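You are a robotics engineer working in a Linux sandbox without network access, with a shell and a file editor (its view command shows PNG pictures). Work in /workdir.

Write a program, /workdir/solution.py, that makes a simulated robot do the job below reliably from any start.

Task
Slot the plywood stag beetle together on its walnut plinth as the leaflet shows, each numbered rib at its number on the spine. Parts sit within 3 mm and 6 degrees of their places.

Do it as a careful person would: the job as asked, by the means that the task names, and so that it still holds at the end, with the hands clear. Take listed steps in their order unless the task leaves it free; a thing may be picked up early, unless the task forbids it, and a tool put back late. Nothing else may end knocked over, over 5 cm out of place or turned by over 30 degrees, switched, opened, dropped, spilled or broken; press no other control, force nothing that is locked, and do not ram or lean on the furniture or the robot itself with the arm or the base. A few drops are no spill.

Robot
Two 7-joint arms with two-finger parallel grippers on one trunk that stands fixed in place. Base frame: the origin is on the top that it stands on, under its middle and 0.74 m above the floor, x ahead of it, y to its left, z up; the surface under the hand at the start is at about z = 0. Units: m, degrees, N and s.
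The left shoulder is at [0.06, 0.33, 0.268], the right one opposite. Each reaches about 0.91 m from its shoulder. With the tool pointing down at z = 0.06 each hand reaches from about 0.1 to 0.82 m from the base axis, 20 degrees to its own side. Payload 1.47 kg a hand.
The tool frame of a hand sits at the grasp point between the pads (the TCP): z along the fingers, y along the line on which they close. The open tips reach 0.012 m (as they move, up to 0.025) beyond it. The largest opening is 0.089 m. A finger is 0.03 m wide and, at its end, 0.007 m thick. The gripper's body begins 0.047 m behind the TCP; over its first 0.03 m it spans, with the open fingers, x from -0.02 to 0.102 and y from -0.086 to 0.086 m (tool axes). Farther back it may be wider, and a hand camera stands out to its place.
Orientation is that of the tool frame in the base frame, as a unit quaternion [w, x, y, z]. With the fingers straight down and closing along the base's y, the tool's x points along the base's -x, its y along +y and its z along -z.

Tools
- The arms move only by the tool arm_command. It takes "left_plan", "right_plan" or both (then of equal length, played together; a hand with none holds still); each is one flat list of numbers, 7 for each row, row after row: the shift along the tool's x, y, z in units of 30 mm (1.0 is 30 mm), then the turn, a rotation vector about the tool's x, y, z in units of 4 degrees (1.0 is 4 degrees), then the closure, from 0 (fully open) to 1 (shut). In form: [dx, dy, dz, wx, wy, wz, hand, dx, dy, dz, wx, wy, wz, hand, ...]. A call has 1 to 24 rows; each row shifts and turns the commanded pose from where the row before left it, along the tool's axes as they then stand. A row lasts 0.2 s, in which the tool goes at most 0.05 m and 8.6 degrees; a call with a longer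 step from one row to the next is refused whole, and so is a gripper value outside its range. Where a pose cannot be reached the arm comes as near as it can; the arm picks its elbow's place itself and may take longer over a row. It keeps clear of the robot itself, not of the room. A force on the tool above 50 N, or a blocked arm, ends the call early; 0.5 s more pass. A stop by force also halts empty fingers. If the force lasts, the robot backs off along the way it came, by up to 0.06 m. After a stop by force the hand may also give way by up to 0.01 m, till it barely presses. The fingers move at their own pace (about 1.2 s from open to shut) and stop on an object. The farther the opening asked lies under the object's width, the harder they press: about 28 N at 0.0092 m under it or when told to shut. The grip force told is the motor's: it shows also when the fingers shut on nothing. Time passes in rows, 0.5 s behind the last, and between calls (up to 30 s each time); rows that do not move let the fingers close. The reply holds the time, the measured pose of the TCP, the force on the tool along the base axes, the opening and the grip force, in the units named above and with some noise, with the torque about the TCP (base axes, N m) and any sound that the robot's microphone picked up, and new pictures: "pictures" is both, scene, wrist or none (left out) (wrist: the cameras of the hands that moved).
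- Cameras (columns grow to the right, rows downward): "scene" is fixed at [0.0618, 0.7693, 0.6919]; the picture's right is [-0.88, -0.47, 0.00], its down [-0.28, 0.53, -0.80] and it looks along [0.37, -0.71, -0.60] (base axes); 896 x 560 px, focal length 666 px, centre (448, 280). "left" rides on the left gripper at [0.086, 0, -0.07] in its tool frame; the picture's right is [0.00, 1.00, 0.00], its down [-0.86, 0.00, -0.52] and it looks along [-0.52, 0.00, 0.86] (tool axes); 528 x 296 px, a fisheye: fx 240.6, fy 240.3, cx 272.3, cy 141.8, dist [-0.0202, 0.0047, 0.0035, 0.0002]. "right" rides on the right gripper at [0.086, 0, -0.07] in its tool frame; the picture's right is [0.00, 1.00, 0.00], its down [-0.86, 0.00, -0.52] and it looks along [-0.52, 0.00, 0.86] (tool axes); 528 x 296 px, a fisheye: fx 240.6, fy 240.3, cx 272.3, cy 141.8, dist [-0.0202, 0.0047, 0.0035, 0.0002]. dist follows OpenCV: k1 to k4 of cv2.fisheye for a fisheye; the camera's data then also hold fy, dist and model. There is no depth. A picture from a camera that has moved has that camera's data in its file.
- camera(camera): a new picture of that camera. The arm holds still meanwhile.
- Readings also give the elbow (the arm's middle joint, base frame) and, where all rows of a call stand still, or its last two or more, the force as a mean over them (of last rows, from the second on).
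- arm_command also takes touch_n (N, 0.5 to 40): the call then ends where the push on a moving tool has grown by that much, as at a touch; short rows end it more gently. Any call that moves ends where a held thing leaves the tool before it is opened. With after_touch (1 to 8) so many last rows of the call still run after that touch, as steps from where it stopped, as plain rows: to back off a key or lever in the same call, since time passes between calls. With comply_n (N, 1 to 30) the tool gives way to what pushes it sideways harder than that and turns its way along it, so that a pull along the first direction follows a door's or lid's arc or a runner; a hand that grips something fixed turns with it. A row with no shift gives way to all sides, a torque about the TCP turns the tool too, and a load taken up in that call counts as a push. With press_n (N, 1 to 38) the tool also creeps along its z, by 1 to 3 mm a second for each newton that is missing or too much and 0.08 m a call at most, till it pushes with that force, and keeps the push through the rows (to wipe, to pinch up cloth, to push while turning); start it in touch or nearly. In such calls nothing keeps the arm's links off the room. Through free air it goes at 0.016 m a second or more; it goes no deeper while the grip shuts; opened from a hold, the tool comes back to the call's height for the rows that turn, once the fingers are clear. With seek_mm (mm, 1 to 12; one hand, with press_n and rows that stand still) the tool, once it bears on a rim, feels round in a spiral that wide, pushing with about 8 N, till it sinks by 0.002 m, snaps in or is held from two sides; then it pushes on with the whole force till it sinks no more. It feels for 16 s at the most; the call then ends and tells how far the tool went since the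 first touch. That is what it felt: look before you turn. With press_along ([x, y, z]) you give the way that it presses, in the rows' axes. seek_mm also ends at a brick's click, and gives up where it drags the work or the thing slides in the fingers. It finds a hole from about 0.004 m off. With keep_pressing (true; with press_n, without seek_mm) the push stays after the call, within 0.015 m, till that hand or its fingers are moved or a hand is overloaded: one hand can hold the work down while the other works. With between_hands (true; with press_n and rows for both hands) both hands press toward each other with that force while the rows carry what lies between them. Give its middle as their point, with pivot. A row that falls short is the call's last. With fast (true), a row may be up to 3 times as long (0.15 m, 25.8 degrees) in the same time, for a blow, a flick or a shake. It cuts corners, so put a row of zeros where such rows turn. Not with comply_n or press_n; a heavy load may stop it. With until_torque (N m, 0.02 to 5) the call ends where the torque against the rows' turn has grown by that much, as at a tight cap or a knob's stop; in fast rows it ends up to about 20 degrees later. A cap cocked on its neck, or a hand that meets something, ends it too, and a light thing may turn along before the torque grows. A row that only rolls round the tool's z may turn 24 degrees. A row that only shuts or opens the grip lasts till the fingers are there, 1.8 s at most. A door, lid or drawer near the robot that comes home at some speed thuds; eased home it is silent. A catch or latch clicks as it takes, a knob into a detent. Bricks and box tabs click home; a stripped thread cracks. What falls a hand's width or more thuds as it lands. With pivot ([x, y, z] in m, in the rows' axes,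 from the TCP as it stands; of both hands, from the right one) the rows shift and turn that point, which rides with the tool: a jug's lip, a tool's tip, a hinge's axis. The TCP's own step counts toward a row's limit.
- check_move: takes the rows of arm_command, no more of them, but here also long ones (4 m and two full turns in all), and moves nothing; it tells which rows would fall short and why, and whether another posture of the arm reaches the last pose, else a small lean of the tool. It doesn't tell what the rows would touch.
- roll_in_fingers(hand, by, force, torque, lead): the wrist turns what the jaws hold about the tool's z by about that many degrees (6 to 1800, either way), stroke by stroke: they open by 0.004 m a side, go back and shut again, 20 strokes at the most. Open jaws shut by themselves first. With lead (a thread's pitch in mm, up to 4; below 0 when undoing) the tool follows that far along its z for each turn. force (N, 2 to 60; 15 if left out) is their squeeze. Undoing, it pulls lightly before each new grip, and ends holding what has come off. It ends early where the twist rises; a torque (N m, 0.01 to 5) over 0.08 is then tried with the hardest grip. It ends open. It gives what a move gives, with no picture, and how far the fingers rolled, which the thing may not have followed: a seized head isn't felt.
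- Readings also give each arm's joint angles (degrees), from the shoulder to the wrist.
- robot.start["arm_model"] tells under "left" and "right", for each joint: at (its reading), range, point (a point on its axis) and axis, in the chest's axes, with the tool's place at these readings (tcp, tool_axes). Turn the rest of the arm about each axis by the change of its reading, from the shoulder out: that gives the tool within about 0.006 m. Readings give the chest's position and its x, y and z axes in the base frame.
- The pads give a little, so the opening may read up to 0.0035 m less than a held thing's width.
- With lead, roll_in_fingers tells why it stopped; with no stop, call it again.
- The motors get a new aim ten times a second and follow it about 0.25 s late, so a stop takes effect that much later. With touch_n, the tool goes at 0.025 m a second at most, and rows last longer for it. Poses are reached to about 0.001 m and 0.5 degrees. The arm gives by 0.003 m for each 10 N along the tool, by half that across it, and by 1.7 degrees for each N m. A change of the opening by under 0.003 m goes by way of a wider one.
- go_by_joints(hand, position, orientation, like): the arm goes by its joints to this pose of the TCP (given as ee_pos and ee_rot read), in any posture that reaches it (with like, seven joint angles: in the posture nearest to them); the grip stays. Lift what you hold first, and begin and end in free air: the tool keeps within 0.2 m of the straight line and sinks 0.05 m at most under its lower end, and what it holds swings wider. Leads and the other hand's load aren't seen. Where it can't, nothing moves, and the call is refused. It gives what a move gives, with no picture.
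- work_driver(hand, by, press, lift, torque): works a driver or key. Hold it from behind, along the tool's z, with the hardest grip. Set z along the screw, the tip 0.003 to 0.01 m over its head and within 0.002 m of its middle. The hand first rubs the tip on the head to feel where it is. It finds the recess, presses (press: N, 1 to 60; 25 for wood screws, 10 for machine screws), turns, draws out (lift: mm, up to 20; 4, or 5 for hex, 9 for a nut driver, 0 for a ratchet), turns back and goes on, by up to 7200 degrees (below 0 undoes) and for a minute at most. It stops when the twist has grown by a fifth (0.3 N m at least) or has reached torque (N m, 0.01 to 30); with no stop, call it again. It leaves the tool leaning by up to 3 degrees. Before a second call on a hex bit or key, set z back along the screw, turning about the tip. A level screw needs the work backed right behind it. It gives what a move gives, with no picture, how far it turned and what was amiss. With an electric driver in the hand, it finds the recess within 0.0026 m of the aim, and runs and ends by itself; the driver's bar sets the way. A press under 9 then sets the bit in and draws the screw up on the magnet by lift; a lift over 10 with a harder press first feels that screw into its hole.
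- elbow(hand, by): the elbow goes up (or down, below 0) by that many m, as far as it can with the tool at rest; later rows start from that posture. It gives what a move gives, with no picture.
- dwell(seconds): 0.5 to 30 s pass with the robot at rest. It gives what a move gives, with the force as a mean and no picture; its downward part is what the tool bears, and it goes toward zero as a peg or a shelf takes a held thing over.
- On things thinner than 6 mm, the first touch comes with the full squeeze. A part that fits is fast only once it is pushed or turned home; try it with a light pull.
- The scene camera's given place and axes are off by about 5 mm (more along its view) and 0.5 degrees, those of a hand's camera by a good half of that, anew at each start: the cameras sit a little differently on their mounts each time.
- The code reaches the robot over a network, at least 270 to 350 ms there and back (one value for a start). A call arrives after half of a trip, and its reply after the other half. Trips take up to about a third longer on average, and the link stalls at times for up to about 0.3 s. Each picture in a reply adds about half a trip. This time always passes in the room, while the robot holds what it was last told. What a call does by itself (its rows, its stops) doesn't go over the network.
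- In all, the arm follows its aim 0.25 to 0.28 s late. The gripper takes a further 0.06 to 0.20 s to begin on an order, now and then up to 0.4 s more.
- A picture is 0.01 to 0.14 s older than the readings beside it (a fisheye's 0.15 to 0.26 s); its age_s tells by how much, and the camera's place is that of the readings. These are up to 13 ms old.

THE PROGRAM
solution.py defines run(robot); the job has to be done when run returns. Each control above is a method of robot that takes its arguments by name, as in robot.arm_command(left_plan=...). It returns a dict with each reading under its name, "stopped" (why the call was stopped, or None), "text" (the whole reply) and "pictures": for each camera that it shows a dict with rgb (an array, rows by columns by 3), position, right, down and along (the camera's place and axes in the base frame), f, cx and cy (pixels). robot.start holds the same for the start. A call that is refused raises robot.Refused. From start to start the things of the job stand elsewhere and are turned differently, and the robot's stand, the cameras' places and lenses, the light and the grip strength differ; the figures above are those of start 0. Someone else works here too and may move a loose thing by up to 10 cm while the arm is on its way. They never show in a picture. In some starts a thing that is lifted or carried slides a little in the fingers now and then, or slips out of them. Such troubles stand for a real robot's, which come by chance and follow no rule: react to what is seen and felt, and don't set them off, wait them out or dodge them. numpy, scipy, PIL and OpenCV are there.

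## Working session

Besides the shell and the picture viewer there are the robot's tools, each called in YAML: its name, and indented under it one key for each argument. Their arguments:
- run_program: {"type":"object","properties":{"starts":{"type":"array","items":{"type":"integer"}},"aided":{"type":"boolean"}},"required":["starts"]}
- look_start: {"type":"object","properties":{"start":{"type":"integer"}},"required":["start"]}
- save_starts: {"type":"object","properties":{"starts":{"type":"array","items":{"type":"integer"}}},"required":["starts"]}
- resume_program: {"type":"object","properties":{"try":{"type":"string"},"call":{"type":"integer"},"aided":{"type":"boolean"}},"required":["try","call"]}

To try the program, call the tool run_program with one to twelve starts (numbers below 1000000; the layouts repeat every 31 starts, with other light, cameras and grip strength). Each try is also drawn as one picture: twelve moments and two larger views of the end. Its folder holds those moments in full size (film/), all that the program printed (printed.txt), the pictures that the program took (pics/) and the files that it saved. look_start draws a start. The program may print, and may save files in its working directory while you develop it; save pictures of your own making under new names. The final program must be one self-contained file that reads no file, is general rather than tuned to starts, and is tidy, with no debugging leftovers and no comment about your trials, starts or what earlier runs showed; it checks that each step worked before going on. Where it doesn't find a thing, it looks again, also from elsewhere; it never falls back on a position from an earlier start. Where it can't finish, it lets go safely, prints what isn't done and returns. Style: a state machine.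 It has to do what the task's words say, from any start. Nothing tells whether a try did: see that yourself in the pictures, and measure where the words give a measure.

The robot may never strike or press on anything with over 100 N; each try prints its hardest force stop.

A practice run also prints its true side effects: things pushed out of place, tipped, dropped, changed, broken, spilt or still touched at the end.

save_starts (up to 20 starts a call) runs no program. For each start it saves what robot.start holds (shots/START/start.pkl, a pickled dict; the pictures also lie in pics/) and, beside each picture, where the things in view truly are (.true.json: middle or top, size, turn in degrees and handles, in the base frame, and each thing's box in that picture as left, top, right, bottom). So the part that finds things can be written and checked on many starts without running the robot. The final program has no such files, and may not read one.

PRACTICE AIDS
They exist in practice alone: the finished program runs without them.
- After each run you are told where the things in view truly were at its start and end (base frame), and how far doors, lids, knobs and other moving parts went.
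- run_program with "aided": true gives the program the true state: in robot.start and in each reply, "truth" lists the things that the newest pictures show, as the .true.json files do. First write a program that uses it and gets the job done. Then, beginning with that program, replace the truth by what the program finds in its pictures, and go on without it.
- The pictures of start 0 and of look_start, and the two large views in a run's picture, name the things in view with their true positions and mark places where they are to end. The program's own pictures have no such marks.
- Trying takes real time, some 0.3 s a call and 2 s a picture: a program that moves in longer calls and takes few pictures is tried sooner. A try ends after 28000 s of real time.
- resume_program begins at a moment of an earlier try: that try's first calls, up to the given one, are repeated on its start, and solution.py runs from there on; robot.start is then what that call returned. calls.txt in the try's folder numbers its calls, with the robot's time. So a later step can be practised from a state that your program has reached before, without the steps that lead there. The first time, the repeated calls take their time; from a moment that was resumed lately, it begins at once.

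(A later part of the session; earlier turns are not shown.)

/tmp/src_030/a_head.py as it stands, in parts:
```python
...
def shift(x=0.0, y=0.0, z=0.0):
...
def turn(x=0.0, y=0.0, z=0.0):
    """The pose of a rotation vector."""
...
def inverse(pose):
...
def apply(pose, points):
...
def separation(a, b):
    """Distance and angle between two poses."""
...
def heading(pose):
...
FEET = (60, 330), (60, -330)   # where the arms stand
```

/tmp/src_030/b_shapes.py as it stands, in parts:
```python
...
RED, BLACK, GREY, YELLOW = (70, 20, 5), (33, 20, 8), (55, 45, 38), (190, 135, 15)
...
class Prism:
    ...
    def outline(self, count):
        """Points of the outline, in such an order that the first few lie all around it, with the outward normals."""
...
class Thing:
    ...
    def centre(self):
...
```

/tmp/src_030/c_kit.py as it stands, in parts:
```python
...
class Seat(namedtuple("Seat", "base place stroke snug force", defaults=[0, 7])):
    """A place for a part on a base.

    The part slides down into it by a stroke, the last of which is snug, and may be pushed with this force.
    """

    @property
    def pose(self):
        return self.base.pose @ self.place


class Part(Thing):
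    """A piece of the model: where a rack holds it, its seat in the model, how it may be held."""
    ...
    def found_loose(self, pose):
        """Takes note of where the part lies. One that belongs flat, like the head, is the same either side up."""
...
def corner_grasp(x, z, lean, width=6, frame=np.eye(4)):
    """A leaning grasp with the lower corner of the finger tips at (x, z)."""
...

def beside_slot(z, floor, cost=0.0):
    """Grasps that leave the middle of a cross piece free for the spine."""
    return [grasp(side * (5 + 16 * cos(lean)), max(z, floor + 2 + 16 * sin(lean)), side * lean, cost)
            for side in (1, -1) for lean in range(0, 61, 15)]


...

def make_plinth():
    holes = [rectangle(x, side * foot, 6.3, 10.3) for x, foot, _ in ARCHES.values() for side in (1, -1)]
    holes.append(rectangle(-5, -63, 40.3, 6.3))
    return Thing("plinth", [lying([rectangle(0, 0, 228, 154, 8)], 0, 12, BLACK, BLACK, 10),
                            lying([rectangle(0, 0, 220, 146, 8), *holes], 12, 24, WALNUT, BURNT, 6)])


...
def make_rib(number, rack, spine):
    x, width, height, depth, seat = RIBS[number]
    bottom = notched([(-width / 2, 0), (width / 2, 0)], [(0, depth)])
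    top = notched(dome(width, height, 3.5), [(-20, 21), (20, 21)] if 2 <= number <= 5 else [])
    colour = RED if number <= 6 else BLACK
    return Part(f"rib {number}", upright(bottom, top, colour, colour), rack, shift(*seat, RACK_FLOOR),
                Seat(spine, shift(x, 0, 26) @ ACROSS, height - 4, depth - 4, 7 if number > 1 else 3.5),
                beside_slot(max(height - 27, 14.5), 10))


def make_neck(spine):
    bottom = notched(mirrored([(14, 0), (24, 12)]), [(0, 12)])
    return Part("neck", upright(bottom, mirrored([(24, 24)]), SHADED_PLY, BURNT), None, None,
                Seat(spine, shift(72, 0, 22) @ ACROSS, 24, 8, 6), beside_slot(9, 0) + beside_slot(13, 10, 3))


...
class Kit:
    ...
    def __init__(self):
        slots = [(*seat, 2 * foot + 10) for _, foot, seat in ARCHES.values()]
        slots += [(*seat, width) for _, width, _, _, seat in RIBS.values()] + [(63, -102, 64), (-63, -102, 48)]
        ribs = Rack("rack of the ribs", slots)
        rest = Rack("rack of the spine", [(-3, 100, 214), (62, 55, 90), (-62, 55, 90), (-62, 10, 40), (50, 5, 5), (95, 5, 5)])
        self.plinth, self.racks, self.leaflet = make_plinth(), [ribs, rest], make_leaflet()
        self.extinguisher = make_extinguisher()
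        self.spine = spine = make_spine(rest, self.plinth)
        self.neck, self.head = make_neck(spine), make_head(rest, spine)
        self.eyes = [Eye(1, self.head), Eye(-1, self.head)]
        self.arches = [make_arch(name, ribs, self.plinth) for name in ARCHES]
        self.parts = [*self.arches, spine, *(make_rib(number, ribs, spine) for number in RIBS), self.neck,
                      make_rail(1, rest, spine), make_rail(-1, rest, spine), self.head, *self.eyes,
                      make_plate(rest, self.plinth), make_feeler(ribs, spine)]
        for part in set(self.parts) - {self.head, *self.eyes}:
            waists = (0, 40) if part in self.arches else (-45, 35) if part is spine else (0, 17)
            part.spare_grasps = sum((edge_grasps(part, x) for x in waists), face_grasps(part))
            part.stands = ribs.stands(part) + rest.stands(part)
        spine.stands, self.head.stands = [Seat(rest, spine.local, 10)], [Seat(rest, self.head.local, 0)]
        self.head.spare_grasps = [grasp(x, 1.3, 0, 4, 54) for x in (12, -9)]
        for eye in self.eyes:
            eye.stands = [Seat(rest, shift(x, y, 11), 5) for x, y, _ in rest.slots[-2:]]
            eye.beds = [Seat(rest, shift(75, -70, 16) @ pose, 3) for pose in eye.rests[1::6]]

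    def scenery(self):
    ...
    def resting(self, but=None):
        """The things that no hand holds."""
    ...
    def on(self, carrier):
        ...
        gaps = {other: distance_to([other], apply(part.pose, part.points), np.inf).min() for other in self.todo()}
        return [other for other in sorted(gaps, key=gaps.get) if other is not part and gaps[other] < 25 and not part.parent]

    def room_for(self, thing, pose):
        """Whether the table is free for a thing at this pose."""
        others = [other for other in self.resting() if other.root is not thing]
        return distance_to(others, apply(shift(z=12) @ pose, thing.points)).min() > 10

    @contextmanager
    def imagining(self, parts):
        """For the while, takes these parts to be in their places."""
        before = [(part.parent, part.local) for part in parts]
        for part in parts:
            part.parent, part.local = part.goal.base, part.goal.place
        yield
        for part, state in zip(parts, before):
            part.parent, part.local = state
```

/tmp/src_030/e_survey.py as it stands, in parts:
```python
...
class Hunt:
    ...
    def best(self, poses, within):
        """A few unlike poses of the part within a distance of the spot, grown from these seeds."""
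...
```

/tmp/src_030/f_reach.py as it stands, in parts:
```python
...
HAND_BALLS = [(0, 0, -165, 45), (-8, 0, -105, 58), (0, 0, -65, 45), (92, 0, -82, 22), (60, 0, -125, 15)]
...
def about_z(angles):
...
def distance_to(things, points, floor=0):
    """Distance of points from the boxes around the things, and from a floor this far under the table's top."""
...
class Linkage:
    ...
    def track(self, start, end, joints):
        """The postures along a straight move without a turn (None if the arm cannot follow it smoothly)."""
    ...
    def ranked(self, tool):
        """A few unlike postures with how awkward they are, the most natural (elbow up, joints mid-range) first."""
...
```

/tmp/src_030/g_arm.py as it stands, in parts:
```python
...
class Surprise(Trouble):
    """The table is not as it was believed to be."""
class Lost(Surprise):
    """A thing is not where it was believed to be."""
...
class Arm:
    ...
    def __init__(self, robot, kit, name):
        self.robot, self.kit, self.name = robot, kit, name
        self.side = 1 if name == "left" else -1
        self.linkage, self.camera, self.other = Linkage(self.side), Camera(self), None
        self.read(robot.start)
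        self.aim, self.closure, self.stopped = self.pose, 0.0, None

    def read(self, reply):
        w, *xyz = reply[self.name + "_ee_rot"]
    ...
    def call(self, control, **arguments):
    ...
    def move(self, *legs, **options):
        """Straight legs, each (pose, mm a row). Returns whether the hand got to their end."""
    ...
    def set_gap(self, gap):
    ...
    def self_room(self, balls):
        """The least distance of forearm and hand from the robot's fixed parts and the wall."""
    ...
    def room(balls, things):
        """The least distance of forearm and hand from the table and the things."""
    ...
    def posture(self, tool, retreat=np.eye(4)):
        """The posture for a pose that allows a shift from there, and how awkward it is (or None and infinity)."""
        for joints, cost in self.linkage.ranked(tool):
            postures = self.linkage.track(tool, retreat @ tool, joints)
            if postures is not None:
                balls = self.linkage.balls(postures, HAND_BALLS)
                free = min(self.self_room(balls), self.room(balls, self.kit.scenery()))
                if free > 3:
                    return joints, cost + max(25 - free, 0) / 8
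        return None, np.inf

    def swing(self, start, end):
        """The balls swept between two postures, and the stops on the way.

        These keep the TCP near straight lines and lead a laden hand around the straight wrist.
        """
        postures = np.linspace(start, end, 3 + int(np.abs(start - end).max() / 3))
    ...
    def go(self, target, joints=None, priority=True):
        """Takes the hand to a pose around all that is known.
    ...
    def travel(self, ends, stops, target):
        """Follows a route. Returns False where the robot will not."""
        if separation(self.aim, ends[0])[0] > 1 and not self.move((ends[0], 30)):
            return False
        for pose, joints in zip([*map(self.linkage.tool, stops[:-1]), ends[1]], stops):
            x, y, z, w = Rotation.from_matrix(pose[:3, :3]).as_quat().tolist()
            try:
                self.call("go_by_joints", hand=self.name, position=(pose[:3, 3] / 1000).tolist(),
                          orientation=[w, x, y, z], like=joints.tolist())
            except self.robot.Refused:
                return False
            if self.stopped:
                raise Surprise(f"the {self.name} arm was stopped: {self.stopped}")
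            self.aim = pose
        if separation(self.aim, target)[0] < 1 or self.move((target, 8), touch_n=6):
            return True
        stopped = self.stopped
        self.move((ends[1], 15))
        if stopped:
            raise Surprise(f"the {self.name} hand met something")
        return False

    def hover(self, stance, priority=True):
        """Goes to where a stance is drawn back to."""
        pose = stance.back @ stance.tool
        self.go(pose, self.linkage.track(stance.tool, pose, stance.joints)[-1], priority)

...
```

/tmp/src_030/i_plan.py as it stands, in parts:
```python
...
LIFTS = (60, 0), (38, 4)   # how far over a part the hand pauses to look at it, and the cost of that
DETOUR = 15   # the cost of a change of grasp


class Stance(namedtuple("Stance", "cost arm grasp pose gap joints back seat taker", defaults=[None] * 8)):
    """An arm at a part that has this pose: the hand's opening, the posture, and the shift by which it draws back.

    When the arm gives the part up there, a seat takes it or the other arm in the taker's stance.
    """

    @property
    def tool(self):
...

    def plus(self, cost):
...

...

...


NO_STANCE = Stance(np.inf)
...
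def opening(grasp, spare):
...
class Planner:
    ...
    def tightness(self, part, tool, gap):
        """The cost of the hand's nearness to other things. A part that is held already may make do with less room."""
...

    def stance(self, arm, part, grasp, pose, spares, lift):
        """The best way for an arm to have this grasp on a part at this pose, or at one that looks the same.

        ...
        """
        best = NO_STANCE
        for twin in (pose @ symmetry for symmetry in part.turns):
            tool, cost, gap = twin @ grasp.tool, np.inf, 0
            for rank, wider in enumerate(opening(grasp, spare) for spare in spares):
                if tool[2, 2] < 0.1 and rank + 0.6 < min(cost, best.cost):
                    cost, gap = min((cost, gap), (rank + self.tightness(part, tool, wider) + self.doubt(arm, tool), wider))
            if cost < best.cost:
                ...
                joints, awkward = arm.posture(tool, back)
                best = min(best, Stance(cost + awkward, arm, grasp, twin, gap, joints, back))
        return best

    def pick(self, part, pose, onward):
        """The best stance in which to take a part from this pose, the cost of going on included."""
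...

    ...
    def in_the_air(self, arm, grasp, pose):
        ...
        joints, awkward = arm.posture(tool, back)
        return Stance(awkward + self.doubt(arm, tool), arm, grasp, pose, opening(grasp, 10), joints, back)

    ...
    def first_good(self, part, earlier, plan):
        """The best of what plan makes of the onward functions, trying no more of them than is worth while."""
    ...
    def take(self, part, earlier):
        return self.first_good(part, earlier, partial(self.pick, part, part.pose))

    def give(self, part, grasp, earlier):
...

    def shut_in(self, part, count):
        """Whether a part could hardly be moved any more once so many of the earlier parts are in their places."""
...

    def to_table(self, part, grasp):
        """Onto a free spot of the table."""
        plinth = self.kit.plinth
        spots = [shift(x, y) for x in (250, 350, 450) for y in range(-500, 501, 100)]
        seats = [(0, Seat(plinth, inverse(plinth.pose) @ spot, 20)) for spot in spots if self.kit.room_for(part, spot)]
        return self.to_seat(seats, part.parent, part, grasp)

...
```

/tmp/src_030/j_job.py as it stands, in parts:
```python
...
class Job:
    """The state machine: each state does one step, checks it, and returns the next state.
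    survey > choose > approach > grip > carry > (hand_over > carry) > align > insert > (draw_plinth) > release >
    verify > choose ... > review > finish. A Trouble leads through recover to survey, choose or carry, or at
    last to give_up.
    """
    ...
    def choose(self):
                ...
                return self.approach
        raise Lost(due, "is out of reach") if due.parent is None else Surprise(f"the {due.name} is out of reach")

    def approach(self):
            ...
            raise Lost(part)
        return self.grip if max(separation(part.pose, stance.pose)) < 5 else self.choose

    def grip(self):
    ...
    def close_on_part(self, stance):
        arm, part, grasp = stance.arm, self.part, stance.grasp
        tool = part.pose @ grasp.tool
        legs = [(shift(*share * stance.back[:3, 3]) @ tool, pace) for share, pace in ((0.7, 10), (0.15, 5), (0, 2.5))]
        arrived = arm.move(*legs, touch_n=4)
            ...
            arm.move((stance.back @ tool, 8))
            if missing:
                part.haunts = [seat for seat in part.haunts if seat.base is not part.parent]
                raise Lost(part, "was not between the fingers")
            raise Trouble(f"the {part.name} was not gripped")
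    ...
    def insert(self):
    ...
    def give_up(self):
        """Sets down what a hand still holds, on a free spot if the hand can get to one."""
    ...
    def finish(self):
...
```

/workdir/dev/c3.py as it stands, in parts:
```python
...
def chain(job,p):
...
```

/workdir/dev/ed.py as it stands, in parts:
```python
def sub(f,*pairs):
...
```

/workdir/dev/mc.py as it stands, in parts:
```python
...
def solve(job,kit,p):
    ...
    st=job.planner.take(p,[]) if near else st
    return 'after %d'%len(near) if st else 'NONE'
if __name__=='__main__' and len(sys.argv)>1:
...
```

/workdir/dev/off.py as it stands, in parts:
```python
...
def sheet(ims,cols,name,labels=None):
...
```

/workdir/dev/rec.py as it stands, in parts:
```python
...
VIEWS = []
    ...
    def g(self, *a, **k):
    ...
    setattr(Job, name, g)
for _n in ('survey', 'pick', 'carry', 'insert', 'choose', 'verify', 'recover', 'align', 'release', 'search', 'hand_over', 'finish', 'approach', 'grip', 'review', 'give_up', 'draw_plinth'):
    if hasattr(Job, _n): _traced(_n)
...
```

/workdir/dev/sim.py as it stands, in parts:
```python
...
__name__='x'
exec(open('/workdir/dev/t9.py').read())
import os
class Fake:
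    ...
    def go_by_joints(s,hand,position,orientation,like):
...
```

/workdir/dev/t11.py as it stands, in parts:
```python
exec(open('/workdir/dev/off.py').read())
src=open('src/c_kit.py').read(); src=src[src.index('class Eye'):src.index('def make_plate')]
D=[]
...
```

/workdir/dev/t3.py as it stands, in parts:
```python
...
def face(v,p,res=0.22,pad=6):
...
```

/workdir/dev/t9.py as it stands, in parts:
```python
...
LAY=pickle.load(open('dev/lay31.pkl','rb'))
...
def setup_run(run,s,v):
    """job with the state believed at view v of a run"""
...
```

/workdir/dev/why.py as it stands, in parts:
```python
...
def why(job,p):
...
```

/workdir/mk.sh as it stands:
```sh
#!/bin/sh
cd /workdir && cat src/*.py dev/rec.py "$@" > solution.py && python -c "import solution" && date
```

```bash
cd /workdir && python - <<'E'
exec(open('dev/ed.py').read())
sub('c_kit.py',
("def beside_slot(z, floor, cost=0.0):","def beside_slot(z, floor, steepest=60, cost=0.0):"),
("for side in (1, -1) for lean in range(0, 61, 15)]","for side in (1, -1) for lean in range(0, steepest + 1, 15)]"),
("""    colour = RED if number <= 6 else BLACK
""","""    colour = RED if number <= 6 else BLACK
    grasps = beside_slot(max(height - 27, 14.5), 10)
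    if number == 1:   # so small that leaning fingers get hold of it only over the spine
        grasps = beside_slot(14.5, 10, 15) + [grasp(8 * side, 26, 60 * side) for side in (1, -1)]
"""),
("7 if number > 1 else 3.5),\n                beside_slot(max(height - 27, 14.5), 10))","7 if number > 1 else 3.5), grasps)"),
("beside_slot(13, 10, 3))","beside_slot(13, 10, 15, 3))"),
('''def make_plinth():''','''def presses(sheet):
    """Ways of setting the tips of the shut fingers on the upper face of a sheet that has fallen over."""
    face, (points, normals) = sheet.pose @ sheet.prisms[0].frame, sheet.prisms[0].outline(8)
    spots = apply(face, np.insert(points - 4 * normals, 2, 3 * np.sign(face[2, 2]), axis=1))
    frames = [inverse(sheet.pose) @ shift(*spot) @ turn(z=yaw) for spot in spots for yaw in range(0, 360, 30)]
    return [corner_grasp(0, 0, lean, 0, frame) for frame in frames for lean in (15, 30, 50) if abs(face[2, 2]) > 0.7]


def make_plinth():'''),
('''    def room_for(self, thing, pose):''','''    def slides(self, part, way):
        """Whether a loose part can be shifted like this without meeting anything or leaving what it lies on."""
        others, shifts = self.resting(part), np.linspace((0, 0, 3), way[:3, 3] + (0, 0, 3), 9)
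        gaps = distance_to(others, apply(part.pose, part.points) + shifts[:, None]).min(1)
        heights = distance_to([self.plinth, *self.racks], part.centre + shifts)
        return gaps.min() > min(gaps[0], 2) - 0.5 and heights.max() < heights[0] + 1

    def room_for(self, thing, pose):'''))
sub('i_plan.py',
('''DETOUR = 15 ''','''TILTS = (0, 0), (15, 7), (-15, 7)   # how far closing fingers may tilt a loose sheet, and the cost of that
DETOUR = 15 '''),
('"cost arm grasp pose gap joints back seat taker", defaults=[None] * 8','"cost arm grasp pose tool gap joints back seat taker", defaults=[None] * 9'),
('''has this pose: the hand's opening, the posture, and the shift by which it draws back.''','''has this pose: the hand's pose and opening, the posture, and the shift to draw back by.'''),
('''    @property
    def tool(self):
        return self.pose @ self.grasp.tool

''',''),
("def stance(self, arm, part, grasp, pose, spares, lift):","def stance(self, arm, part, grasp, pose, spares, lift, tilt=0):"),
("""        best = NO_STANCE
        for twin in (pose @ symmetry for symmetry in part.turns):
            tool, cost, gap = twin @ grasp.tool, np.inf, 0""","""        best, askew = NO_STANCE, shift(z=14) @ turn(x=tilt) @ shift(z=-14)
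        for twin in (pose @ symmetry for symmetry in part.turns):
            tool, cost, gap = twin @ grasp.tool @ askew, np.inf, 0"""),
("Stance(cost + awkward, arm, grasp, twin, gap, joints, back)","Stance(cost + awkward, arm, grasp, twin, tool, gap, joints, back)"),
("arm, grasp, pose, opening(grasp, 10), joints, back)","arm, grasp, pose, tool, opening(grasp, 10), joints, back)"),
("""        best = NO_STANCE
        for (lift, cost), grasp, arm in itertools.product(LIFTS, both_ways(part.grasps), self.arms):
            if cost + grasp.cost + 2 < best.cost:
                stance = self.stance(arm, part, grasp, pose, (14, 10, 6), lift).plus(cost + grasp.cost)
""","""        best = NO_STANCE
        for (tilt, risk), (lift, haste), grasp, arm in itertools.product(tilts, LIFTS, both_ways(part.grasps), self.arms):
            cost = risk + haste + grasp.cost
            if cost + 2 < best.cost and (grasp.width == 6 or not tilt):
                stance = self.stance(arm, part, grasp, pose, (20, 14) if tilt else (14, 10, 6), lift, tilt).plus(cost)
"""),
("def pick(self, part, pose, onward):","def pick(self, part, pose, onward, tilts=TILTS[:1]):"),
("""        return self.first_good(part, earlier, partial(self.pick, part, part.pose))
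""","""        return self.first_good(part, earlier, partial(self.pick, part, part.pose, tilts=TILTS[:1] if part.parent else TILTS))
"""),
('''    def shut_in(self, part, count):''','''    def draw_out(self, part):
        """The stance of a shut hand on a loose part that cannot be taken, with a seat to which it can draw the part."""
        ways = [shift(*distance * about_z(azimuth)[:, 0]) for distance in (20, 45, 80) for azimuth in range(0, 360, 30)]
        ends = sorted(self.pick(part, way @ part.pose, lambda *_: Stance(np.linalg.norm(way[:3, 3]) / 30))._replace(back=way)
                      for way in ways if self.kit.slides(part, way))
        starts = sorted(self.stance(arm, part, press, part.pose, (0,), 38).plus(press.cost)
                        for press in both_ways(presses(part)) for arm in self.arms)
        for way, start in itertools.product([end.back for end in ends if end], filter(None, starts)):
            path = np.linspace(start.tool, way @ start.tool, 6)
            if all(self.tightness(part, tool, 0) < 3 for tool in path) and start.arm.follows(start.tool, way, start.joints):
                return start._replace(seat=self.kit.seat_at(way @ part.pose))
        return NO_STANCE

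    def shut_in(self, part, count):'''),
("""        plinth = self.kit.plinth
        spots = [shift(x, y) for x in (250, 350, 450) for y in range(-500, 501, 100)]
        seats = [(0, Seat(plinth, inverse(plinth.pose) @ spot, 20)) for spot in spots if self.kit.room_for(part, spot)]
""","""        spots = [shift(x, y) for x in (250, 350, 450) for y in range(-500, 501, 100)]
        seats = [(0, self.kit.seat_at(spot)) for spot in spots if self.kit.room_for(part, spot)]
"""))
sub('c_kit.py',('''    @contextmanager
''','''    def seat_at(self, pose):
        return Seat(self.plinth, inverse(self.plinth.pose) @ pose, 20)

    @contextmanager
'''))
sub('g_arm.py',('''        for joints, cost in self.linkage.ranked(tool):
            postures = self.linkage.track(tool, retreat @ tool, joints)
            if postures is not None:
                balls = self.linkage.balls(postures, HAND_BALLS)
                free = min(self.self_room(balls), self.room(balls, self.kit.scenery()))
                if free > 3:
                    return joints, cost + max(25 - free, 0) / 8
        return None, np.inf
''','''        for joints, cost in self.linkage.ranked(tool):
            leeway = self.leeway(tool, retreat, joints)
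            if leeway > 0:
                return joints, cost + max(22 - leeway, 0) / 8
        return None, np.inf

    def leeway(self, tool, way, joints):
        """The room that the arm has to spare as it shifts the hand from a pose that it has in this posture."""
        postures = self.linkage.track(tool, way @ tool, joints)
        if postures is None:
            return 0
        balls = self.linkage.balls(postures, HAND_BALLS)
        return min(self.self_room(balls), self.room(balls, self.kit.scenery())) - 3
'''))
sub('i_plan.py',("start.arm.follows(start.tool, way, start.joints):","start.arm.leeway(start.tool, way, start.joints) > 0:"))
sub('j_job.py',
("""        raise Lost(due, "is out of reach") if due.parent is None""","""        self.part, self.stance = due, NO_STANCE if due.parent or due in self.kit.eyes else self.planner.draw_out(due)
        if self.stance:
            return self.approach
        raise Lost(due, "is out of reach") if due.parent is None"""),
("""        return self.grip if max(separation(part.pose, stance.pose)) < 5 else self.choose
""","""        if max(separation(part.pose, stance.pose)) > 5:
            return self.choose
        return self.draw_out if stance.seat else self.grip

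    def draw_out(self):
        \"\"\"Draws a part that is hemmed in aside under a finger tip.\"\"\"
        stance, arm = self.stance, self.stance.arm
        way = stance.seat.pose @ inverse(stance.pose)
        arm.move((shift(z=-1) @ self.part.pose @ stance.grasp.tool, 3), touch_n=3)
        arm.move((way @ arm.aim, 3.5), touch_n=20, press_n=5, press_along=(-arm.aim[2, :3]).tolist())
        arm.aim = arm.pose
        arm.move((stance.back @ arm.aim, 6))
        self.part.local = way @ self.part.local
        raise Lost(self.part, "had to be drawn out")
"""),
("        tool = part.pose @ grasp.tool\n","        tool = part.pose @ inverse(stance.pose) @ stance.tool\n"),
("""            if missing:
""","""            if missing:
                self.planner.failures.append(stance)
"""),
("""    verify > choose ... > review > finish. A Trouble leads through recover to survey, choose or carry, or at
    last to give_up.""","""    verify > choose ... > review > finish. For a part that is hemmed in, draw_out takes the place of grip. A Trouble
    leads through recover to survey, choose or carry, or at last to give_up."""))
E
cat >> dev/mc.py <<'E'
E
python - <<'E'
s=open('/workdir/dev/mc.py').read()
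s=s.replace("""    return 'after %d'%len(near) if st else 'NONE'""","""    if st: return 'after %d'%len(near)
    st=job.planner.draw_out(p)
    if not st: return 'NONE'
    d=(st.seat.pose-p.pose)[:2,3]; p.local=st.seat.pose; t=job.planner.take(p,[])
    return 'drawn %s lean %.0f c%.0f -> c%.0f'%(d.round(),math.degrees(math.acos(-st.tool[2,2])),st.cost,t.cost)""")
open('/workdir/dev/mc.py','w').write(s)
E
export OMP_NUM_THREADS=1 OPENBLAS_NUM_THREADS=1; (python dev/mc.py "10,12,14,36,56,58,134,158" & python dev/mc.py "15,23,31,83,97,133,147,157"; wait)
python - <<'E'
exec(open('/workdir/dev/why.py').read())
job,kit,V=setup_run('030',152,99); p=kit.neck; kit.extinguisher.local=shift(y=kit.leaflet.local[1,3]); p.found_loose(shift(593.9,462.9)@turn(z=30))
st=job.planner.take(p,[]); print(st.tool,st.gap,st.joints); chain(job,p)
E
```

```text
10 24 feeler [232. 452.  19.] drawn [39. 22.] lean 15 c2 -> c22 21s
15 28 neck [630. 398.   3.] NONE 27s
12 18 rib 1 [226. 410.   3.] drawn [-39. -22.] lean 30 c4 -> c40 17s
23 1 neck [599. 327.   3.] NONE 23s
14 4 right wing rail [ 218. -344.    3.] drawn [-20.   0.] lean 30 c4 -> c37 18s
36 11 spine [307. 127.   3.] drawn [  0. -20.] lean 15 c2 -> c22 11s
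31 17 title plate [271.  64.  27.] NONE 19s
83 23 rib 2 [325.  10.  27.] NONE 10s
56 11 left wing rail [299. 143.   3.] drawn [ 10. -17.] lean 15 c2 -> c43 17s
97 4 neck [503. 188.   3.] drawn [17. 10.] lean 15 c2 -> c24 27s
58 15 rib 2 [273. 362.   3.] drawn [-80.   0.] lean 30 c4 -> c60 21s
133 16 feeler [211. 367.   3.] drawn [-39.  22.] lean 30 c4 -> c39 18s
134 24 feeler [230. 452.  19.] drawn [69. 40.] lean 15 c2 -> c22 21s
147 1 feeler [264. 403.  19.] drawn [39. 22.] lean 15 c2 -> c23 19s
158 12 feeler [350. 279.  27.] NONE 15s
157 1 rib 1 [283. 633.   3.] drawn [-10.  17.] lean 15 c2 -> c24 11s
[[ -0.87  -0.48   0.13 610.27]
 [ -0.5    0.84  -0.22 476.54]
 [  0.    -0.26  -0.97  33.19]
 [  0.     0.     0.     1.  ]] 26 [ -7.58  33.74 -12.64 106.13  33.1   42.49 167.  ]
 l w6 at [-21.   0.   9.] dir [ 0.  0. -1.] c12 > goal 1s
```

```bash
cd /workdir && cat dev/e41.py; cat dev/e43.py | head -50
```

```text
# dev: lets some parts fall once, to try the recovery
_grip=Job.grip; DROPPED=set(); RNG=[]
def grip(self):
    arm=self.stance.arm; nxt=_grip(self); p=self.part
    if not RNG: RNG.append(np.random.default_rng(int(1e4*abs(arm.robot.start['left_ee_pos'][0]+arm.robot.start['right_ee_pos'][1]))))
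    rng=RNG[0]
    if nxt==self.carry and p.name not in DROPPED:
        DROPPED.add(p.name)
        if rng.random()<(0.8 if 'rail' in p.name else 0.12 if 'rib' in p.name else 0.3):
            a=rng.uniform(0,6.3); far=rng.choice([0,5,12,25])
            arm.move((shift(far*np.cos(a),far*np.sin(a),rng.choice([5,30,50]))@arm.aim@turn(x=rng.normal(0,7),y=rng.normal(0,8)),15))
            print('DROP',p.name,'call',CALLS[0],'view',len(VIEWS)); arm.set_gap(self.grasp.width+5); arm.set_gap(0)
    return nxt
Job.grip=grip
_found=Part.found_loose
def found(self,pose):
    _found(self,pose); print('  found',self.name,self.centre.round(),'tilt %.0f'%np.degrees(np.arccos(np.clip(self.pose[2,2],-1,1))),'view',len(VIEWS))
Part.found_loose=found

# dev: an eye is put into awkward poses and fetched back
_init=Job.__init__; STEPS=[]
def init(self,robot):
    _init(self,robot); k=self.kit; e=k.eyes[0]; R=k.racks[1]
    k.todo=lambda:[e] if not e.done else []; k.earlier=lambda p:[]
    e.grasps,e.spare_grasps=e.grasps+e.spare_grasps,[]
    STEPS.extend([Seat(R,shift(75,-70,35.5)@turn(x=180),3),e.stands[0],e.beds[0],Seat(R,shift(60,-134,0)@e.rests[7],3),e.stands[0]])
    e.goal=STEPS.pop(0)
Job.__init__=init
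def review(self):
    e=self.kit.eyes[0]; print('placed',e.centre.round(),'call',CALLS[0])
    if not STEPS: return self.finish
    hole=e.goal is e.stands[0]; e.goal=STEPS.pop(0); e.done=False
    if hole: return self.choose
    e.lose(); e.haunts=[]; self.surveyed=False; self.troubles.clear(); return self.survey
Job.review=review
_found=Part.found_loose
def found(self,pose):
    _found(self,pose); print('  found',self.name,self.centre.round(),'tilt %.0f'%np.degrees(np.arccos(np.clip(self.pose[2,2],-1,1))),'view',len(VIEWS))
Part.found_loose=found
```

```bash
cd /workdir && cat > dev/e44.py <<'E'

# dev: parts are laid flat and drawn about
_init=Job.__init__; JOBS=[]; LEAN=[]
def init(self,robot):
    _init(self,robot); k=self.kit; N={p.name:p for p in k.parts}
    JOBS.extend([N['neck'],N['rib 2'],N['feeler']])
    k.todo=lambda:JOBS[:1]; k.earlier=lambda p:[]
Job.__init__=init
def carry(self):
    arm=self.stance.arm; p=self.part; k=self.kit
    spot={'neck':p.centre*(1,1,0),'rib 2':apply(k.racks[1].pose,(70,-55,16)),'feeler':apply(k.plinth.pose,(20,0,24))}[p.name]
    if p.name=='neck':
        spot=min((np.array([x,y,0.]) for x in range(250,480,20) for y in range(-400,400,20)),key=lambda c:-distance_to(k.resting(),c+(0,0,10),np.inf))
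    T=shift(*spot+(0,0,50))@turn(z=heading(p.pose))@turn(x=35)@inverse(p.local)
    if arm.posture(T)[0] is None: T=shift(*spot+(0,0,50))@turn(z=heading(p.pose))@turn(x=-35)@inverse(p.local)
    arm.go(T); LEAN[:]=[15,30,50]; p.haunts=[]; p.trail=[]
    arm.set_gap(20); arm.set_gap(0)
Job.carry=carry
_choose=Job.choose; _presses=presses
def presses(p): return [g for g in _presses(p) if abs(g.cost*10-LEAN[0])<1]
def choose(self):
    self.troubles.clear()
    if not JOBS: return self.finish
    p=JOBS[0]
    if not p.trail: return _choose(self)
    if not LEAN: JOBS.pop(0); return self.choose
    _sl=self.kit.slides; self.kit.slides=lambda p,w: np.linalg.norm(w[:3,3])>30 and _sl(p,w)
    self.part,self.stance=p,self.planner.draw_out(p); self.kit.slides=_sl
    print('lean',LEAN.pop(0),'call',CALLS[0],self.stance and ('to',apply(self.stance.seat.pose,p.middle).round()))
    return self.approach if self.stance else self.choose
Job.choose=choose
_found=Part.found_loose
def found(self,pose):
    _found(self,pose); print('  found',self.name,self.centre.round(),'tilt %.0f heading %.0f'%(np.degrees(np.arccos(np.clip(self.pose[2,2],-1,1))),heading(self.pose)),'view',len(VIEWS))
Part.found_loose=found
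E
./mk.sh dev/e44.py
```

```text
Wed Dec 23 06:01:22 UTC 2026
```

run_program:
  starts: [28]
  aided: true

```text
start 28: the program ran to its end; ended at 1838 s after 993 calls; force stops 0; side effects: none; picture: runs/031_start28/film.png
truly, at the start (base frame, m): walnut plinth middle [0.358, 0.134, 0.012], turned 85.0 degrees; wide leg arch middle [0.46, 0.41, 0.036], turned -90.0 degrees; medium leg arch middle [0.465, 0.536, 0.035], turned -90.0 degrees; narrow leg arch middle [0.42, 0.41, 0.035], turned -90.0 degrees; shell rib middle [0.295, 0.537, 0.022], turned -90.0 degrees; shell rib middle [0.3, 0.411, 0.026], turned -90.0 degrees; shell rib middle [0.363, 0.536, 0.03], turned -90.0 degrees; shell rib middle [0.431, 0.536, 0.032], turned -90.0 degrees; shell rib middle [0.38, 0.41, 0.033], turned -90.0 degrees; shell rib middle [0.397, 0.536, 0.032], turned -90.0 degrees; chest rib middle [0.34, 0.411, 0.028], turned -90.0 degrees; chest rib middle [0.329, 0.537, 0.026], turned -90.0 degrees; neck piece middle [0.594, 0.463, 0.012], turned -150.0 degrees; feeler piece middle [0.26, 0.411, 0.023], turned -90.0 degrees; spine piece middle [0.454, -0.153, 0.042], turned -95.0 degrees; wing rail middle [0.415, -0.086, 0.026], turned -95.0 degrees
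truly, at the end (base frame, m): walnut plinth middle [0.358, 0.134, 0.012], turned 85.0 degrees; wide leg arch middle [0.46, 0.41, 0.036], turned -90.0 degrees; medium leg arch middle [0.465, 0.536, 0.035], turned -90.0 degrees; narrow leg arch middle [0.42, 0.41, 0.035], turned -90.0 degrees; shell rib middle [0.295, 0.537, 0.022], turned -90.0 degrees; shell rib middle [0.332, -0.216, 0.019], turned -107.0 degrees; shell rib middle [0.363, 0.536, 0.03], turned -90.0 degrees; shell rib middle [0.431, 0.536, 0.032], turned -90.0 degrees; shell rib middle [0.38, 0.41, 0.033], turned -90.0 degrees; shell rib middle [0.397, 0.536, 0.032], turned -90.0 degrees; chest rib middle [0.34, 0.411, 0.028], turned -90.0 degrees; chest rib middle [0.329, 0.537, 0.026], turned -90.0 degrees; neck piece middle [0.466, -0.366, 0.003], turned -113.0 degrees; feeler piece middle [0.419, 0.158, 0.027], turned -116.0 degrees; spine piece middle [0.454, -0.154, 0.042], turned -95.0 degrees; wing rail middle [0.415, -0.086, 0.026], turned -95.0 degrees
  found right eye [183. -33.  10.] tilt 0 heading 0 view 19
  found left eye [ 320. -332.   10.] tilt 0 heading 0 view 22
  found neck [594. 462.  12.] tilt 0 heading -150 view 27
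Trouble: the neck has left the fingers
  found neck [ 465. -404.    3.] tilt 90 heading -112 view 44
lean 15 call 115 ('to', array([ 442., -365.,    3.]))
Trouble: the neck had to be drawn out
  found neck [ 444. -367.    3.] tilt 90 heading 69 view 58
lean 30 call 150 ('to', array([ 466., -406.,    3.]))
Trouble: the neck had to be drawn out
  found neck [ 464. -402.    3.] tilt 90 heading -111 view 75
lean 50 call 259 ('to', array([ 464., -357.,    3.]))
Trouble: the neck had to be drawn out
  found neck [ 466. -366.    3.] tilt 90 heading -113 view 92
Trouble: the rib 2 has left the fingers
  found rib 2 [ 319. -187.   19.] tilt 90 heading 65 view 106
lean 15 call 403 ('to', array([ 358., -165.,   19.]))
Trouble: the rib 2 had to be drawn out
  found rib 2 [ 349. -173.   19.] tilt 90 heading 71 view 123
lean 30 call 443 ('to', array([ 327., -212.,   19.]))
Trouble: the rib 2 had to be drawn out
  found rib 2 [ 343. -192.   19.] tilt 90 heading 73 view 137
lean 50 call 476 ('to', array([ 320., -231.,   19.]))
Trouble: the rib 2 had to be drawn out
  found rib 2 [ 333. -216.   19.] tilt 90 heading 73 view 151
Trouble: the feeler has left the fingers
  found feeler [338. 173.  27.] tilt 90 heading -107 view 165
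lean 15 call 547 ('to', array([377., 151.,  27.]))
Trouble: the feeler had to be drawn out
  found feeler [361. 164.  27.] tilt 90 heading -109 view 179
lean 30 call 651 ('to', array([400., 142.,  27.]))
Trouble: the feeler had to be drawn out
  found feeler [377. 157.  27.] tilt 90 heading -115 view 193
lean 50 call 747 ('to', array([422., 157.,  27.]))
Trouble: the feeler had to be drawn out
  found feeler [419. 157.  27.] tilt 90 heading 64 view 207
The beetle is complete.
```

```bash
cd /workdir; grep -A3 "== draw_out" runs/031_start28/log.txt | sed "s/'press_along': \[[^]]*\]//" | cut -c1-330 | grep -v "^--\|r7 "; grep -A4 "== grip neck" runs/031_start28/log.txt | cut -c1-200
```

```text
== grip neck
   #68 t=177 l r13 {'touch_n': 4} at [610.1 476.6  33.7] err [-0.6  0.1  0.5] F [-0.5 -0.4  0.1] gap 26.1 
   #69 t=179 l r1  at [610.2 476.9  33.7] err [-0.5  0.4  0.5] F [ 0.2  0.1 -0. ] gap 6.2 
   #70 t=181 l r8  at [602.9 489.1  91.2] err [-0.1 -0.9  0. ] F [0.  0.4 0. ] gap 6.2 
   #71 t=183 r r1  at [548.3  97.1 190.1] err [ 0.  -0.9  0.1] F [ 0.3  0.4 -0.9] gap 88.6 
```

```bash
cd /workdir && sed -i "s/'draw_plinth')/'draw_plinth', 'draw_out')/" dev/rec.py; grep -B1 -A1 "press_n" runs/031_start28/log.txt | cut -c1-330 | grep -v "^--"; ls -l --time-style=full-iso runs/031_start28 | cut -c30-
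```

```text
   #122 t=325 r r14 {'touch_n': 3} at [ 484.3 -386.2   33.5] err [1.8 0.1 0.9] F [-0.2  0.1  1. ] gap 0.0 
   #123 t=329 r r13 {'touch_n': 20, 'press_n': 5} at [ 461.7 -347.7   33.2] err [ 1.7 -0.4  0.6] F [ 1.7 -0.4  4.5] gap 0.0 
   #124 t=331 r r7  at [ 460.9 -347.2   69.1] err [-0.8  0.5 -2.1] F [-0.4 -0.2  0. ] gap 0.0 
   #157 t=421 l r14 {'touch_n': 3} at [ 447.4 -353.3   34.5] err [ 1.1 -0.1  0.5] F [-0.9  0.4 -0.3] gap 0.0 
   #158 t=425 l r13 {'touch_n': 20, 'press_n': 5} at [ 469.5 -391.9   34.3] err [0.7 0.3 0.3] F [0.  1.9 5.1] gap 0.0 
   #159 t=427 l r7  at [ 469.  -391.3   68.6] err [-0.5  0.6 -3.7] F [-0.8 -0.7 -0.1] gap 0.0 
   #262 t=643 r r13 {'touch_n': 3} at [ 456.1 -420.9   33.2] err [-0.2  0.4  0.4] F [-0.8  0.1  0.2] gap 0.0 
   #263 t=647 r r13 {'touch_n': 20, 'press_n': 5} at [ 456.3 -377.5   33. ] err [-0.  -1.2  0.2] F [-0.6 -2.9  4.9] gap 0.0 
   #264 t=649 r r7  at [ 456.2 -376.5   69.6] err [-0.1  1.  -1.4] F [-0.2  0.2 -0.4] gap 0.0 
   #408 t=964 l r14 {'touch_n': 3} at [ 332.6 -190.2   49.3] err [ 0.2 -0.1  0.7] F [-0.7  1.2  2.3] gap 0.0 
   #409 t=968 l r13 {'touch_n': 20, 'press_n': 5} at [ 371.7 -168.7   49.4] err [ 0.4 -1.1  0.8] F [-0.6 -2.5  3.7] gap 0.0 
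   #410 t=970 l r7  at [ 371.1 -168.    85.1] err [-0.6  0.7 -2.3] F [ 0.   0.7 -1. ] gap 0.0 
   #448 t=1072 l r14 {'touch_n': 3} at [ 340.3 -149.9   50.6] err [0. 0. 0.] F [ 0.  -0.6  0.6] gap 0.0  stopped in row 14 (left hand): the force on the tool changed by as much as was asked; the commanded pose now lies on the row's line, as far along as the tool got
   #449 t=1076 l r13 {'touch_n': 20, 'press_n': 5} at [ 319.  -189.7   48.4] err [ 1.2 -0.8 -2.2] F [0.2 1.4 4.5] gap 0.0 
   #450 t=1078 l r7  at [ 318.9 -189.5   83.8] err [-0.1  0.2 -2.6] F [-0.5 -0.4  0.2] gap 0.0 
   #483 t=1163 l r14 {'touch_n': 3} at [ 354.7 -174.6   49.1] err [0.9 0.6 0.3] F [0.5 0.6 0.7] gap 0.0 
   #484 t=1166 l r13 {'touch_n': 20, 'press_n': 5} at [ 333.7 -212.6   48.9] err [2.4 1.6 0.1] F [0.9 3.  4.8] gap 0.0 
   #485 t=1168 l r7  at [ 332.  -213.4   84.6] err [-1.7 -0.8 -2.3] F [-0.1  0.   0.3] gap 0.0 
   #553 t=1346 r r14 {'touch_n': 3} at [324.4 149.1  57.3] err [0.2 1.4 0.7] F [0.3 0.4 1.1] gap 0.0 
   #554 t=1349 r r13 {'touch_n': 20, 'press_n': 5} at [363.9 125.5  53.9] err [ 0.8  0.3 -2.7] F [-0.1 -0.8  0.3] gap 0.0 
   #555 t=1351 r r7  at [364.2 125.7  91.8] err [ 0.3  0.2 -0.1] F [-0.2 -0.6  0.3] gap 0.0 
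   #654 t=1553 l r14 {'touch_n': 3} at [351.1 133.9  58.6] err [0.2 0.1 0.6] F [-0.3  0.1  0.1] gap 0.0 
   #655 t=1556 l r13 {'touch_n': 20, 'press_n': 5} at [388.9 112.   52.7] err [-1.   0.7 -5.3] F [-1.5  1.2  2.5] gap 0.0 
   #656 t=1559 l r7  at [389.8 111.8  89.3] err [ 0.9 -0.2 -1.4] F [0.2 1.  1.5] gap 0.0 
   #755 t=1759 r r14 {'touch_n': 3} at [385.1 152.   58. ] err [0.5 0.3 1.2] F [-0.1  0.  -0.5] gap 0.0 
   #756 t=1762 r r13 {'touch_n': 20, 'press_n': 5} at [429.6 152.2  56.9] err [0.  0.5 0.1] F [-1.6 -0.4  3.8] gap 0.0 
   #757 t=1765 r r7  at [430.  151.2  91.9] err [ 0.4 -1.  -3. ] F [ 0.2 -0.2  0.1] gap 0.0 

9633 1970-01-01 00:00:00.000000000 +0000 calls.txt
4096 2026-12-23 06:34:37.181989582 +0000 film
9964 1970-01-01 00:00:00.000000000 +0000 film.png
6640 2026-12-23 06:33:46.925445148 +0000 log.txt
0480 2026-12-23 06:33:32.765727520 +0000 pics
1892 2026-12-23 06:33:46.925445148 +0000 printed.txt
8806 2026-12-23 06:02:12.703149136 +0000 solution.py
3573 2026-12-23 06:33:46.981987465 +0000 views.pkl
```

```bash
cd /workdir && python - <<'E'
exec(open('dev/ed.py').read())
sub('j_job.py',("arm.move((shift(z=-1) @ self.part.pose","arm.move((shift(z=-4) @ self.part.pose"))
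sub('c_kit.py',("corner_grasp(0, 0, lean, 0, frame)","corner_grasp(1.5, 0, lean, 0, frame)"))
sub('g_arm.py',
("""        self.aim, self.closure, self.stopped = self.pose, 0.0, None
""","""        self.aim, self.closure, self.stopped = self.pose, 0.0, None
        self.refusals = []   # pairs of postures between which the robot would not go
"""),
("""            x, y, z, w = Rotation.from_matrix(pose[:3, :3]).as_quat().tolist()
            try:
                self.call("go_by_joints", hand=self.name, position=(pose[:3, 3] / 1000).tolist(),
                          orientation=[w, x, y, z], like=joints.tolist())
            except self.robot.Refused:
                return False
            if self.stopped:
                raise Surprise(f"the {self.name} arm was stopped: {self.stopped}")
            self.aim = pose
""","""            if not self.go_by_joints(pose, joints):
                return False
"""),
("""    def hover(self, stance, priority=True):""",'''    def go_by_joints(self, pose, joints):
        """One swing. Returns False where the robot will not, or would not before."""
        if any(np.abs(refused - (self.joints, joints)).max() < 4 for refused in self.refusals):
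            return False
        x, y, z, w = Rotation.from_matrix(pose[:3, :3]).as_quat().tolist()
        try:
            self.call("go_by_joints", hand=self.name, position=(pose[:3, 3] / 1000).tolist(),
                      orientation=[w, x, y, z], like=joints.tolist())
        except self.robot.Refused:
            self.refusals.append(np.array([self.joints, joints]))
            return False
        if self.stopped:
            raise Surprise(f"the {self.name} arm was stopped: {self.stopped}")
        self.aim = pose
        return True

    def hover(self, stance, priority=True):'''))
exec(open('/workdir/dev/t9.py').read())
for s in sorted(range(31),key=lambda s:LAY[s]['leaflet'][1,3]):
    L=LAY[s]; l=L['leaflet'][:2,3]
    print(s,l.round(),*['%s %4.0f'%((L[n][:2,3]-l).round(),heading(L[n])) for n in ('plinth','rack of the ribs','rack of the spine')],'%.0f'%min(math.dist(L['plinth'][:2,3],f) for f in FEET))
E
cat dev/sim.py; grep -h REFUSED runs/030_*/log.txt runs/031*/log.txt | sed 's/{.*like//' | sed -E 's/\.[0-9]+//g' | sort | uniq -c | sort -rn | head -12 | cut -c1-170
```

```text
4 [ 524. -167.] [-231.   84.]  -30 [-161.  352.]  -90 [-150. -284.]  -89 340
5 [ 531. -154.] [-157.   66.]  172 [-166.  353.]  -96 [-202. -309.]  -83 396
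30 [ 531. -135.] [-310.   59.]  -20 [-159.  379.]  -89 [-168. -321.]  -90 301
13 [ 529. -132.] [-190.   31.] -155 [-161.  371.]  -90 [-166. -323.]  -90 361
9 [ 525. -129.] [-255.   43.]  156 [-162.  314.]  -90 [-204. -329.]  -86 322
6 [ 526. -128.] [-322.   37.]  159 [-162.  332.]  -86 [-200. -309.] -102 279
23 [524. -64.] [-290.    1.] -169 [-160.  246.]  -90 [-161. -411.]  -90 319
0 [533. -56.] [-223.  -16.]  -91 [-167.  351.]  -93 [-167. -337.]  -81 359
22 [527.  82.] [-252.   34.]    5 [-164.  353.]  -90 [-154. -281.]  -94 303
8 [528. 125.] [-282.   34.] -164 [-165.  360.]  -90 [-155. -269.]  -94 253
1 [526. 152.] [-208.   20.]  -66 [-163.  333.]  -90 [-163. -307.]  -90 303
26 [528. 165.] [-304.   17.]  -96 [-153.  319.]  -93 [-165. -321.]  -90 221
2 [530. 166.] [-281.    1.] -133 [-155.  316.]  -89 [-160. -331.]  -83 250
20 [522. 171.] [-209.   24.]  -90 [-147.  314.]  -92 [-157. -336.]  -84 287
3 [530. 173.] [-251.   32.] -157 [-158.  313.]  -93 [-180. -322.]  -92 252
10 [531. 173.] [-327.  -25.] -163 [-153.  352.]  -89 [-168. -329.]  -90 232
16 [528. 175.] [-331.   -0.]   89 [-165.  310.]  -90 [-165. -331.]  -90 207
14 [531. 189.] [-214.   29.]  -93 [-155.  341.]  -86 [-184. -336.]  -91 280
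12 [530. 196.] [-232.   18.]   17 [-157.  359.]  -95 [-156. -325.]  -92 265
17 [529. 197.] [-217.  -25.] -131 [-163.  293.]  -89 [-198. -355.]  -95 297
28 [524. 214.] [-166.  -80.]   85 [-162.  259.]  -90 [-170. -357.]  -95 357
29 [528. 217.] [-263.   30.]   13 [-166.  322.]  -90 [-162. -314.]  -96 221
25 [478. 218.] [-230.  -44.] -176 [-162.  319.]  -90 [-207. -321.]  -89 244
7 [478. 218.] [-234.   46.]  -90 [-154.  381.]  -90 [-210. -328.]  -91 195
24 [478. 218.] [-201.   51.]  -16 [-165.  317.]  -90 [-195. -342.] -105 225
21 [531. 220.] [-224.    1.]   84 [-168.  315.]  -90 [-156. -316.]  -88 270
15 [523. 223.] [-193.  -20.]  -76 [-160.  312.]  -90 [-160. -328.]  -90 298
11 [480. 225.] [-222.   14.]   12 [-167.  368.]  -90 [-198. -334.]  -91 218
18 [531. 228.] [-313. -117.] -174 [-157.  247.]  -91 [-168. -383.]  -90 270
27 [486. 241.] [-258.  -44.]  101 [-160.  313.]  -92 [-209. -352.]  -92 214
19 [526. 266.] [-255.  -71.]   77 [-163.  269.]  -90 [-207. -382.]  -94 250
"""kinematic dry run: python dev/sim.py STARTS"""
__name__='x'
exec(open('/workdir/dev/t9.py').read())
import os
class Fake:
    class Refused(Exception): pass
    def __init__(s,start):
        s.start=start; s.t=0; s.n=0
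        s.lk={'left':Linkage(1),'right':Linkage(-1)}
        s.q={h:np.array(start[h+'_joint angles']) for h in s.lk}; s.T={h:read_pose(start,h) for h in s.lk}; s.gap={h:88 for h in s.lk}
    def reply(s):
        r={'stopped':None,'pictures':{}}
        for h in s.lk:
            x,y,z,w=Rotation.from_matrix(s.T[h][:3,:3]).as_quat(); C=s.T[h]@CAMERA_MOUNT
            r.update({h+'_ee_rot':[w,x,y,z],h+'_ee_pos':s.T[h][:3,3]/1000,h+'_joint angles':s.q[h],h+'_grip_width':s.gap[h]/1000,h+'_force':[0,0,0]})
            r['pictures'][h]={**s.start['pictures'][h],'right':C[:3,0],'down':C[:3,1],'along':C[:3,2]}
        return r
    def arm_command(s,**a):
        h='left' if 'left_plan' in a else 'right'; s.t+=0.9
        for row in np.reshape(a[h+'_plan'],(-1,7)):
            T=s.T[h]@shift(*row[:3]*30)@turn(*row[3:6]*4); s.t+=0.2
            if np.abs(row[:6]).max()>1e-6:
                S=np.vstack([s.lk[h].solutions(T),s.lk[h].nearby(T,s.q[h])]); d=np.linalg.norm(S-s.q[h],axis=1)
                if d.min(initial=99)>35: print('  short',job.part and job.part.name,T[:3,3].round()); break
                s.q[h]=S[d.argmin()]; s.T[h]=T
            g=np.interp(-row[6],-np.array((1,0.93,0.8,0.5,0.3,0)),(0,5.9,18.1,44.1,61.9,88.9))
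            if g>0: s.gap[h]=g; s.shut=s.__dict__.get('shut',{}); s.shut[h]=0
            elif not s.shut[h]:
                st=job.stance if job.stance.arm.name==h else job.stance.taker; s.gap[h]=st.grasp.width; s.shut[h]=1
        return s.reply()
    def go_by_joints(s,hand,position,orientation,like):
        T=shift(*1000*np.array(position)); T[:3,:3]=Rotation.from_quat([*orientation[1:],orientation[0]]).as_matrix()
        s.t+=1.5+np.abs(s.q[hand]-like).max()/60; s.n+=1
        s.T[hand]=T; s.q[hand]=np.array(like); return s.reply()
def stub(self,*a):
    self.agreement={t:np.ones(50,bool) for t in self.watched}; return self
Fit.run=stub
def survey(self):
    self.overview(); self.circle_plinth(12)
Scout.forget=lambda *a:None
Scout.survey=survey
_ins=Job.insert
def ins(self):
    st=self.stance
    if st.seat is not self.part.goal: print('  stand',self.part.name,st.arm.name,st.seat.base.name,st.seat.place[:2,3])
    elif st.cost+self.grasp.cost>9: print('  hard',self.part.name,st.arm.name,round(st.cost),st.joints.round())
    return _ins(self)
Job.insert=ins
_ho=Job.hand_over
def ho(self):
    print('  handover',self.part.name,self.stance.arm.name,round(self.stance.cost)); return _ho(self)
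Job.hand_over=ho
for s in map(int,sys.argv[1:]):
    job,kit=setup(s); R=Fake(job.arms[0].robot.start)
    for a in job.arms: a.robot=R
    exec(os.environ.get('PRE',''))
    t0=time.time(); print('start',s); job.run(); print('  sim %.0f s, %d swings, cpu %.0f'%(R.t,R.n,time.time()-t0),flush=True)
    204    REFUSED go_by_joints it found no way there; nothing moved ': [-85, -86, -0, 156, 6, 87, -15]}
    204    REFUSED go_by_joints it found no way there; nothing moved ': [-82, -82, 0, 155, 5, 84, -12]}
    102    REFUSED go_by_joints it found no way there; nothing moved ': [-96, -88, -0, 155, 9, 91, -24]}
    102    REFUSED go_by_joints it found no way there; nothing moved ': [-95, -88, 0, 155, 9, 91, -23]}
      6    REFUSED go_by_joints it found no way there; nothing moved ': [-41, -28, -0, 131, -46, 13, 18]}
      6    REFUSED go_by_joints it found no way there; nothing moved ': [-41, -16, -0, 126, -46, 6, 18]}
      4    REFUSED go_by_joints it found no way there; nothing moved ': [-42, -67, 1, 166, 37, 103, 60]}
      3    REFUSED go_by_joints it found no way there; nothing moved ': [74, 46, 0, 52, -7, 90, -35]}
      3    REFUSED go_by_joints it found no way there; nothing moved ': [-19, -28, -0, 131, -46, 13, -22]}
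      2    REFUSED go_by_joints it found no way there; nothing moved ': [1, -22, -0, 129, -41, 14, -62]}
      2    REFUSED go_by_joints it found no way there; nothing moved ': [1, -21, -0, 132, -41, 10, -62]}
      2    REFUSED go_by_joints it found no way there; nothing moved ': [1, -20, -0, 136, -41, 6, -63]}
```

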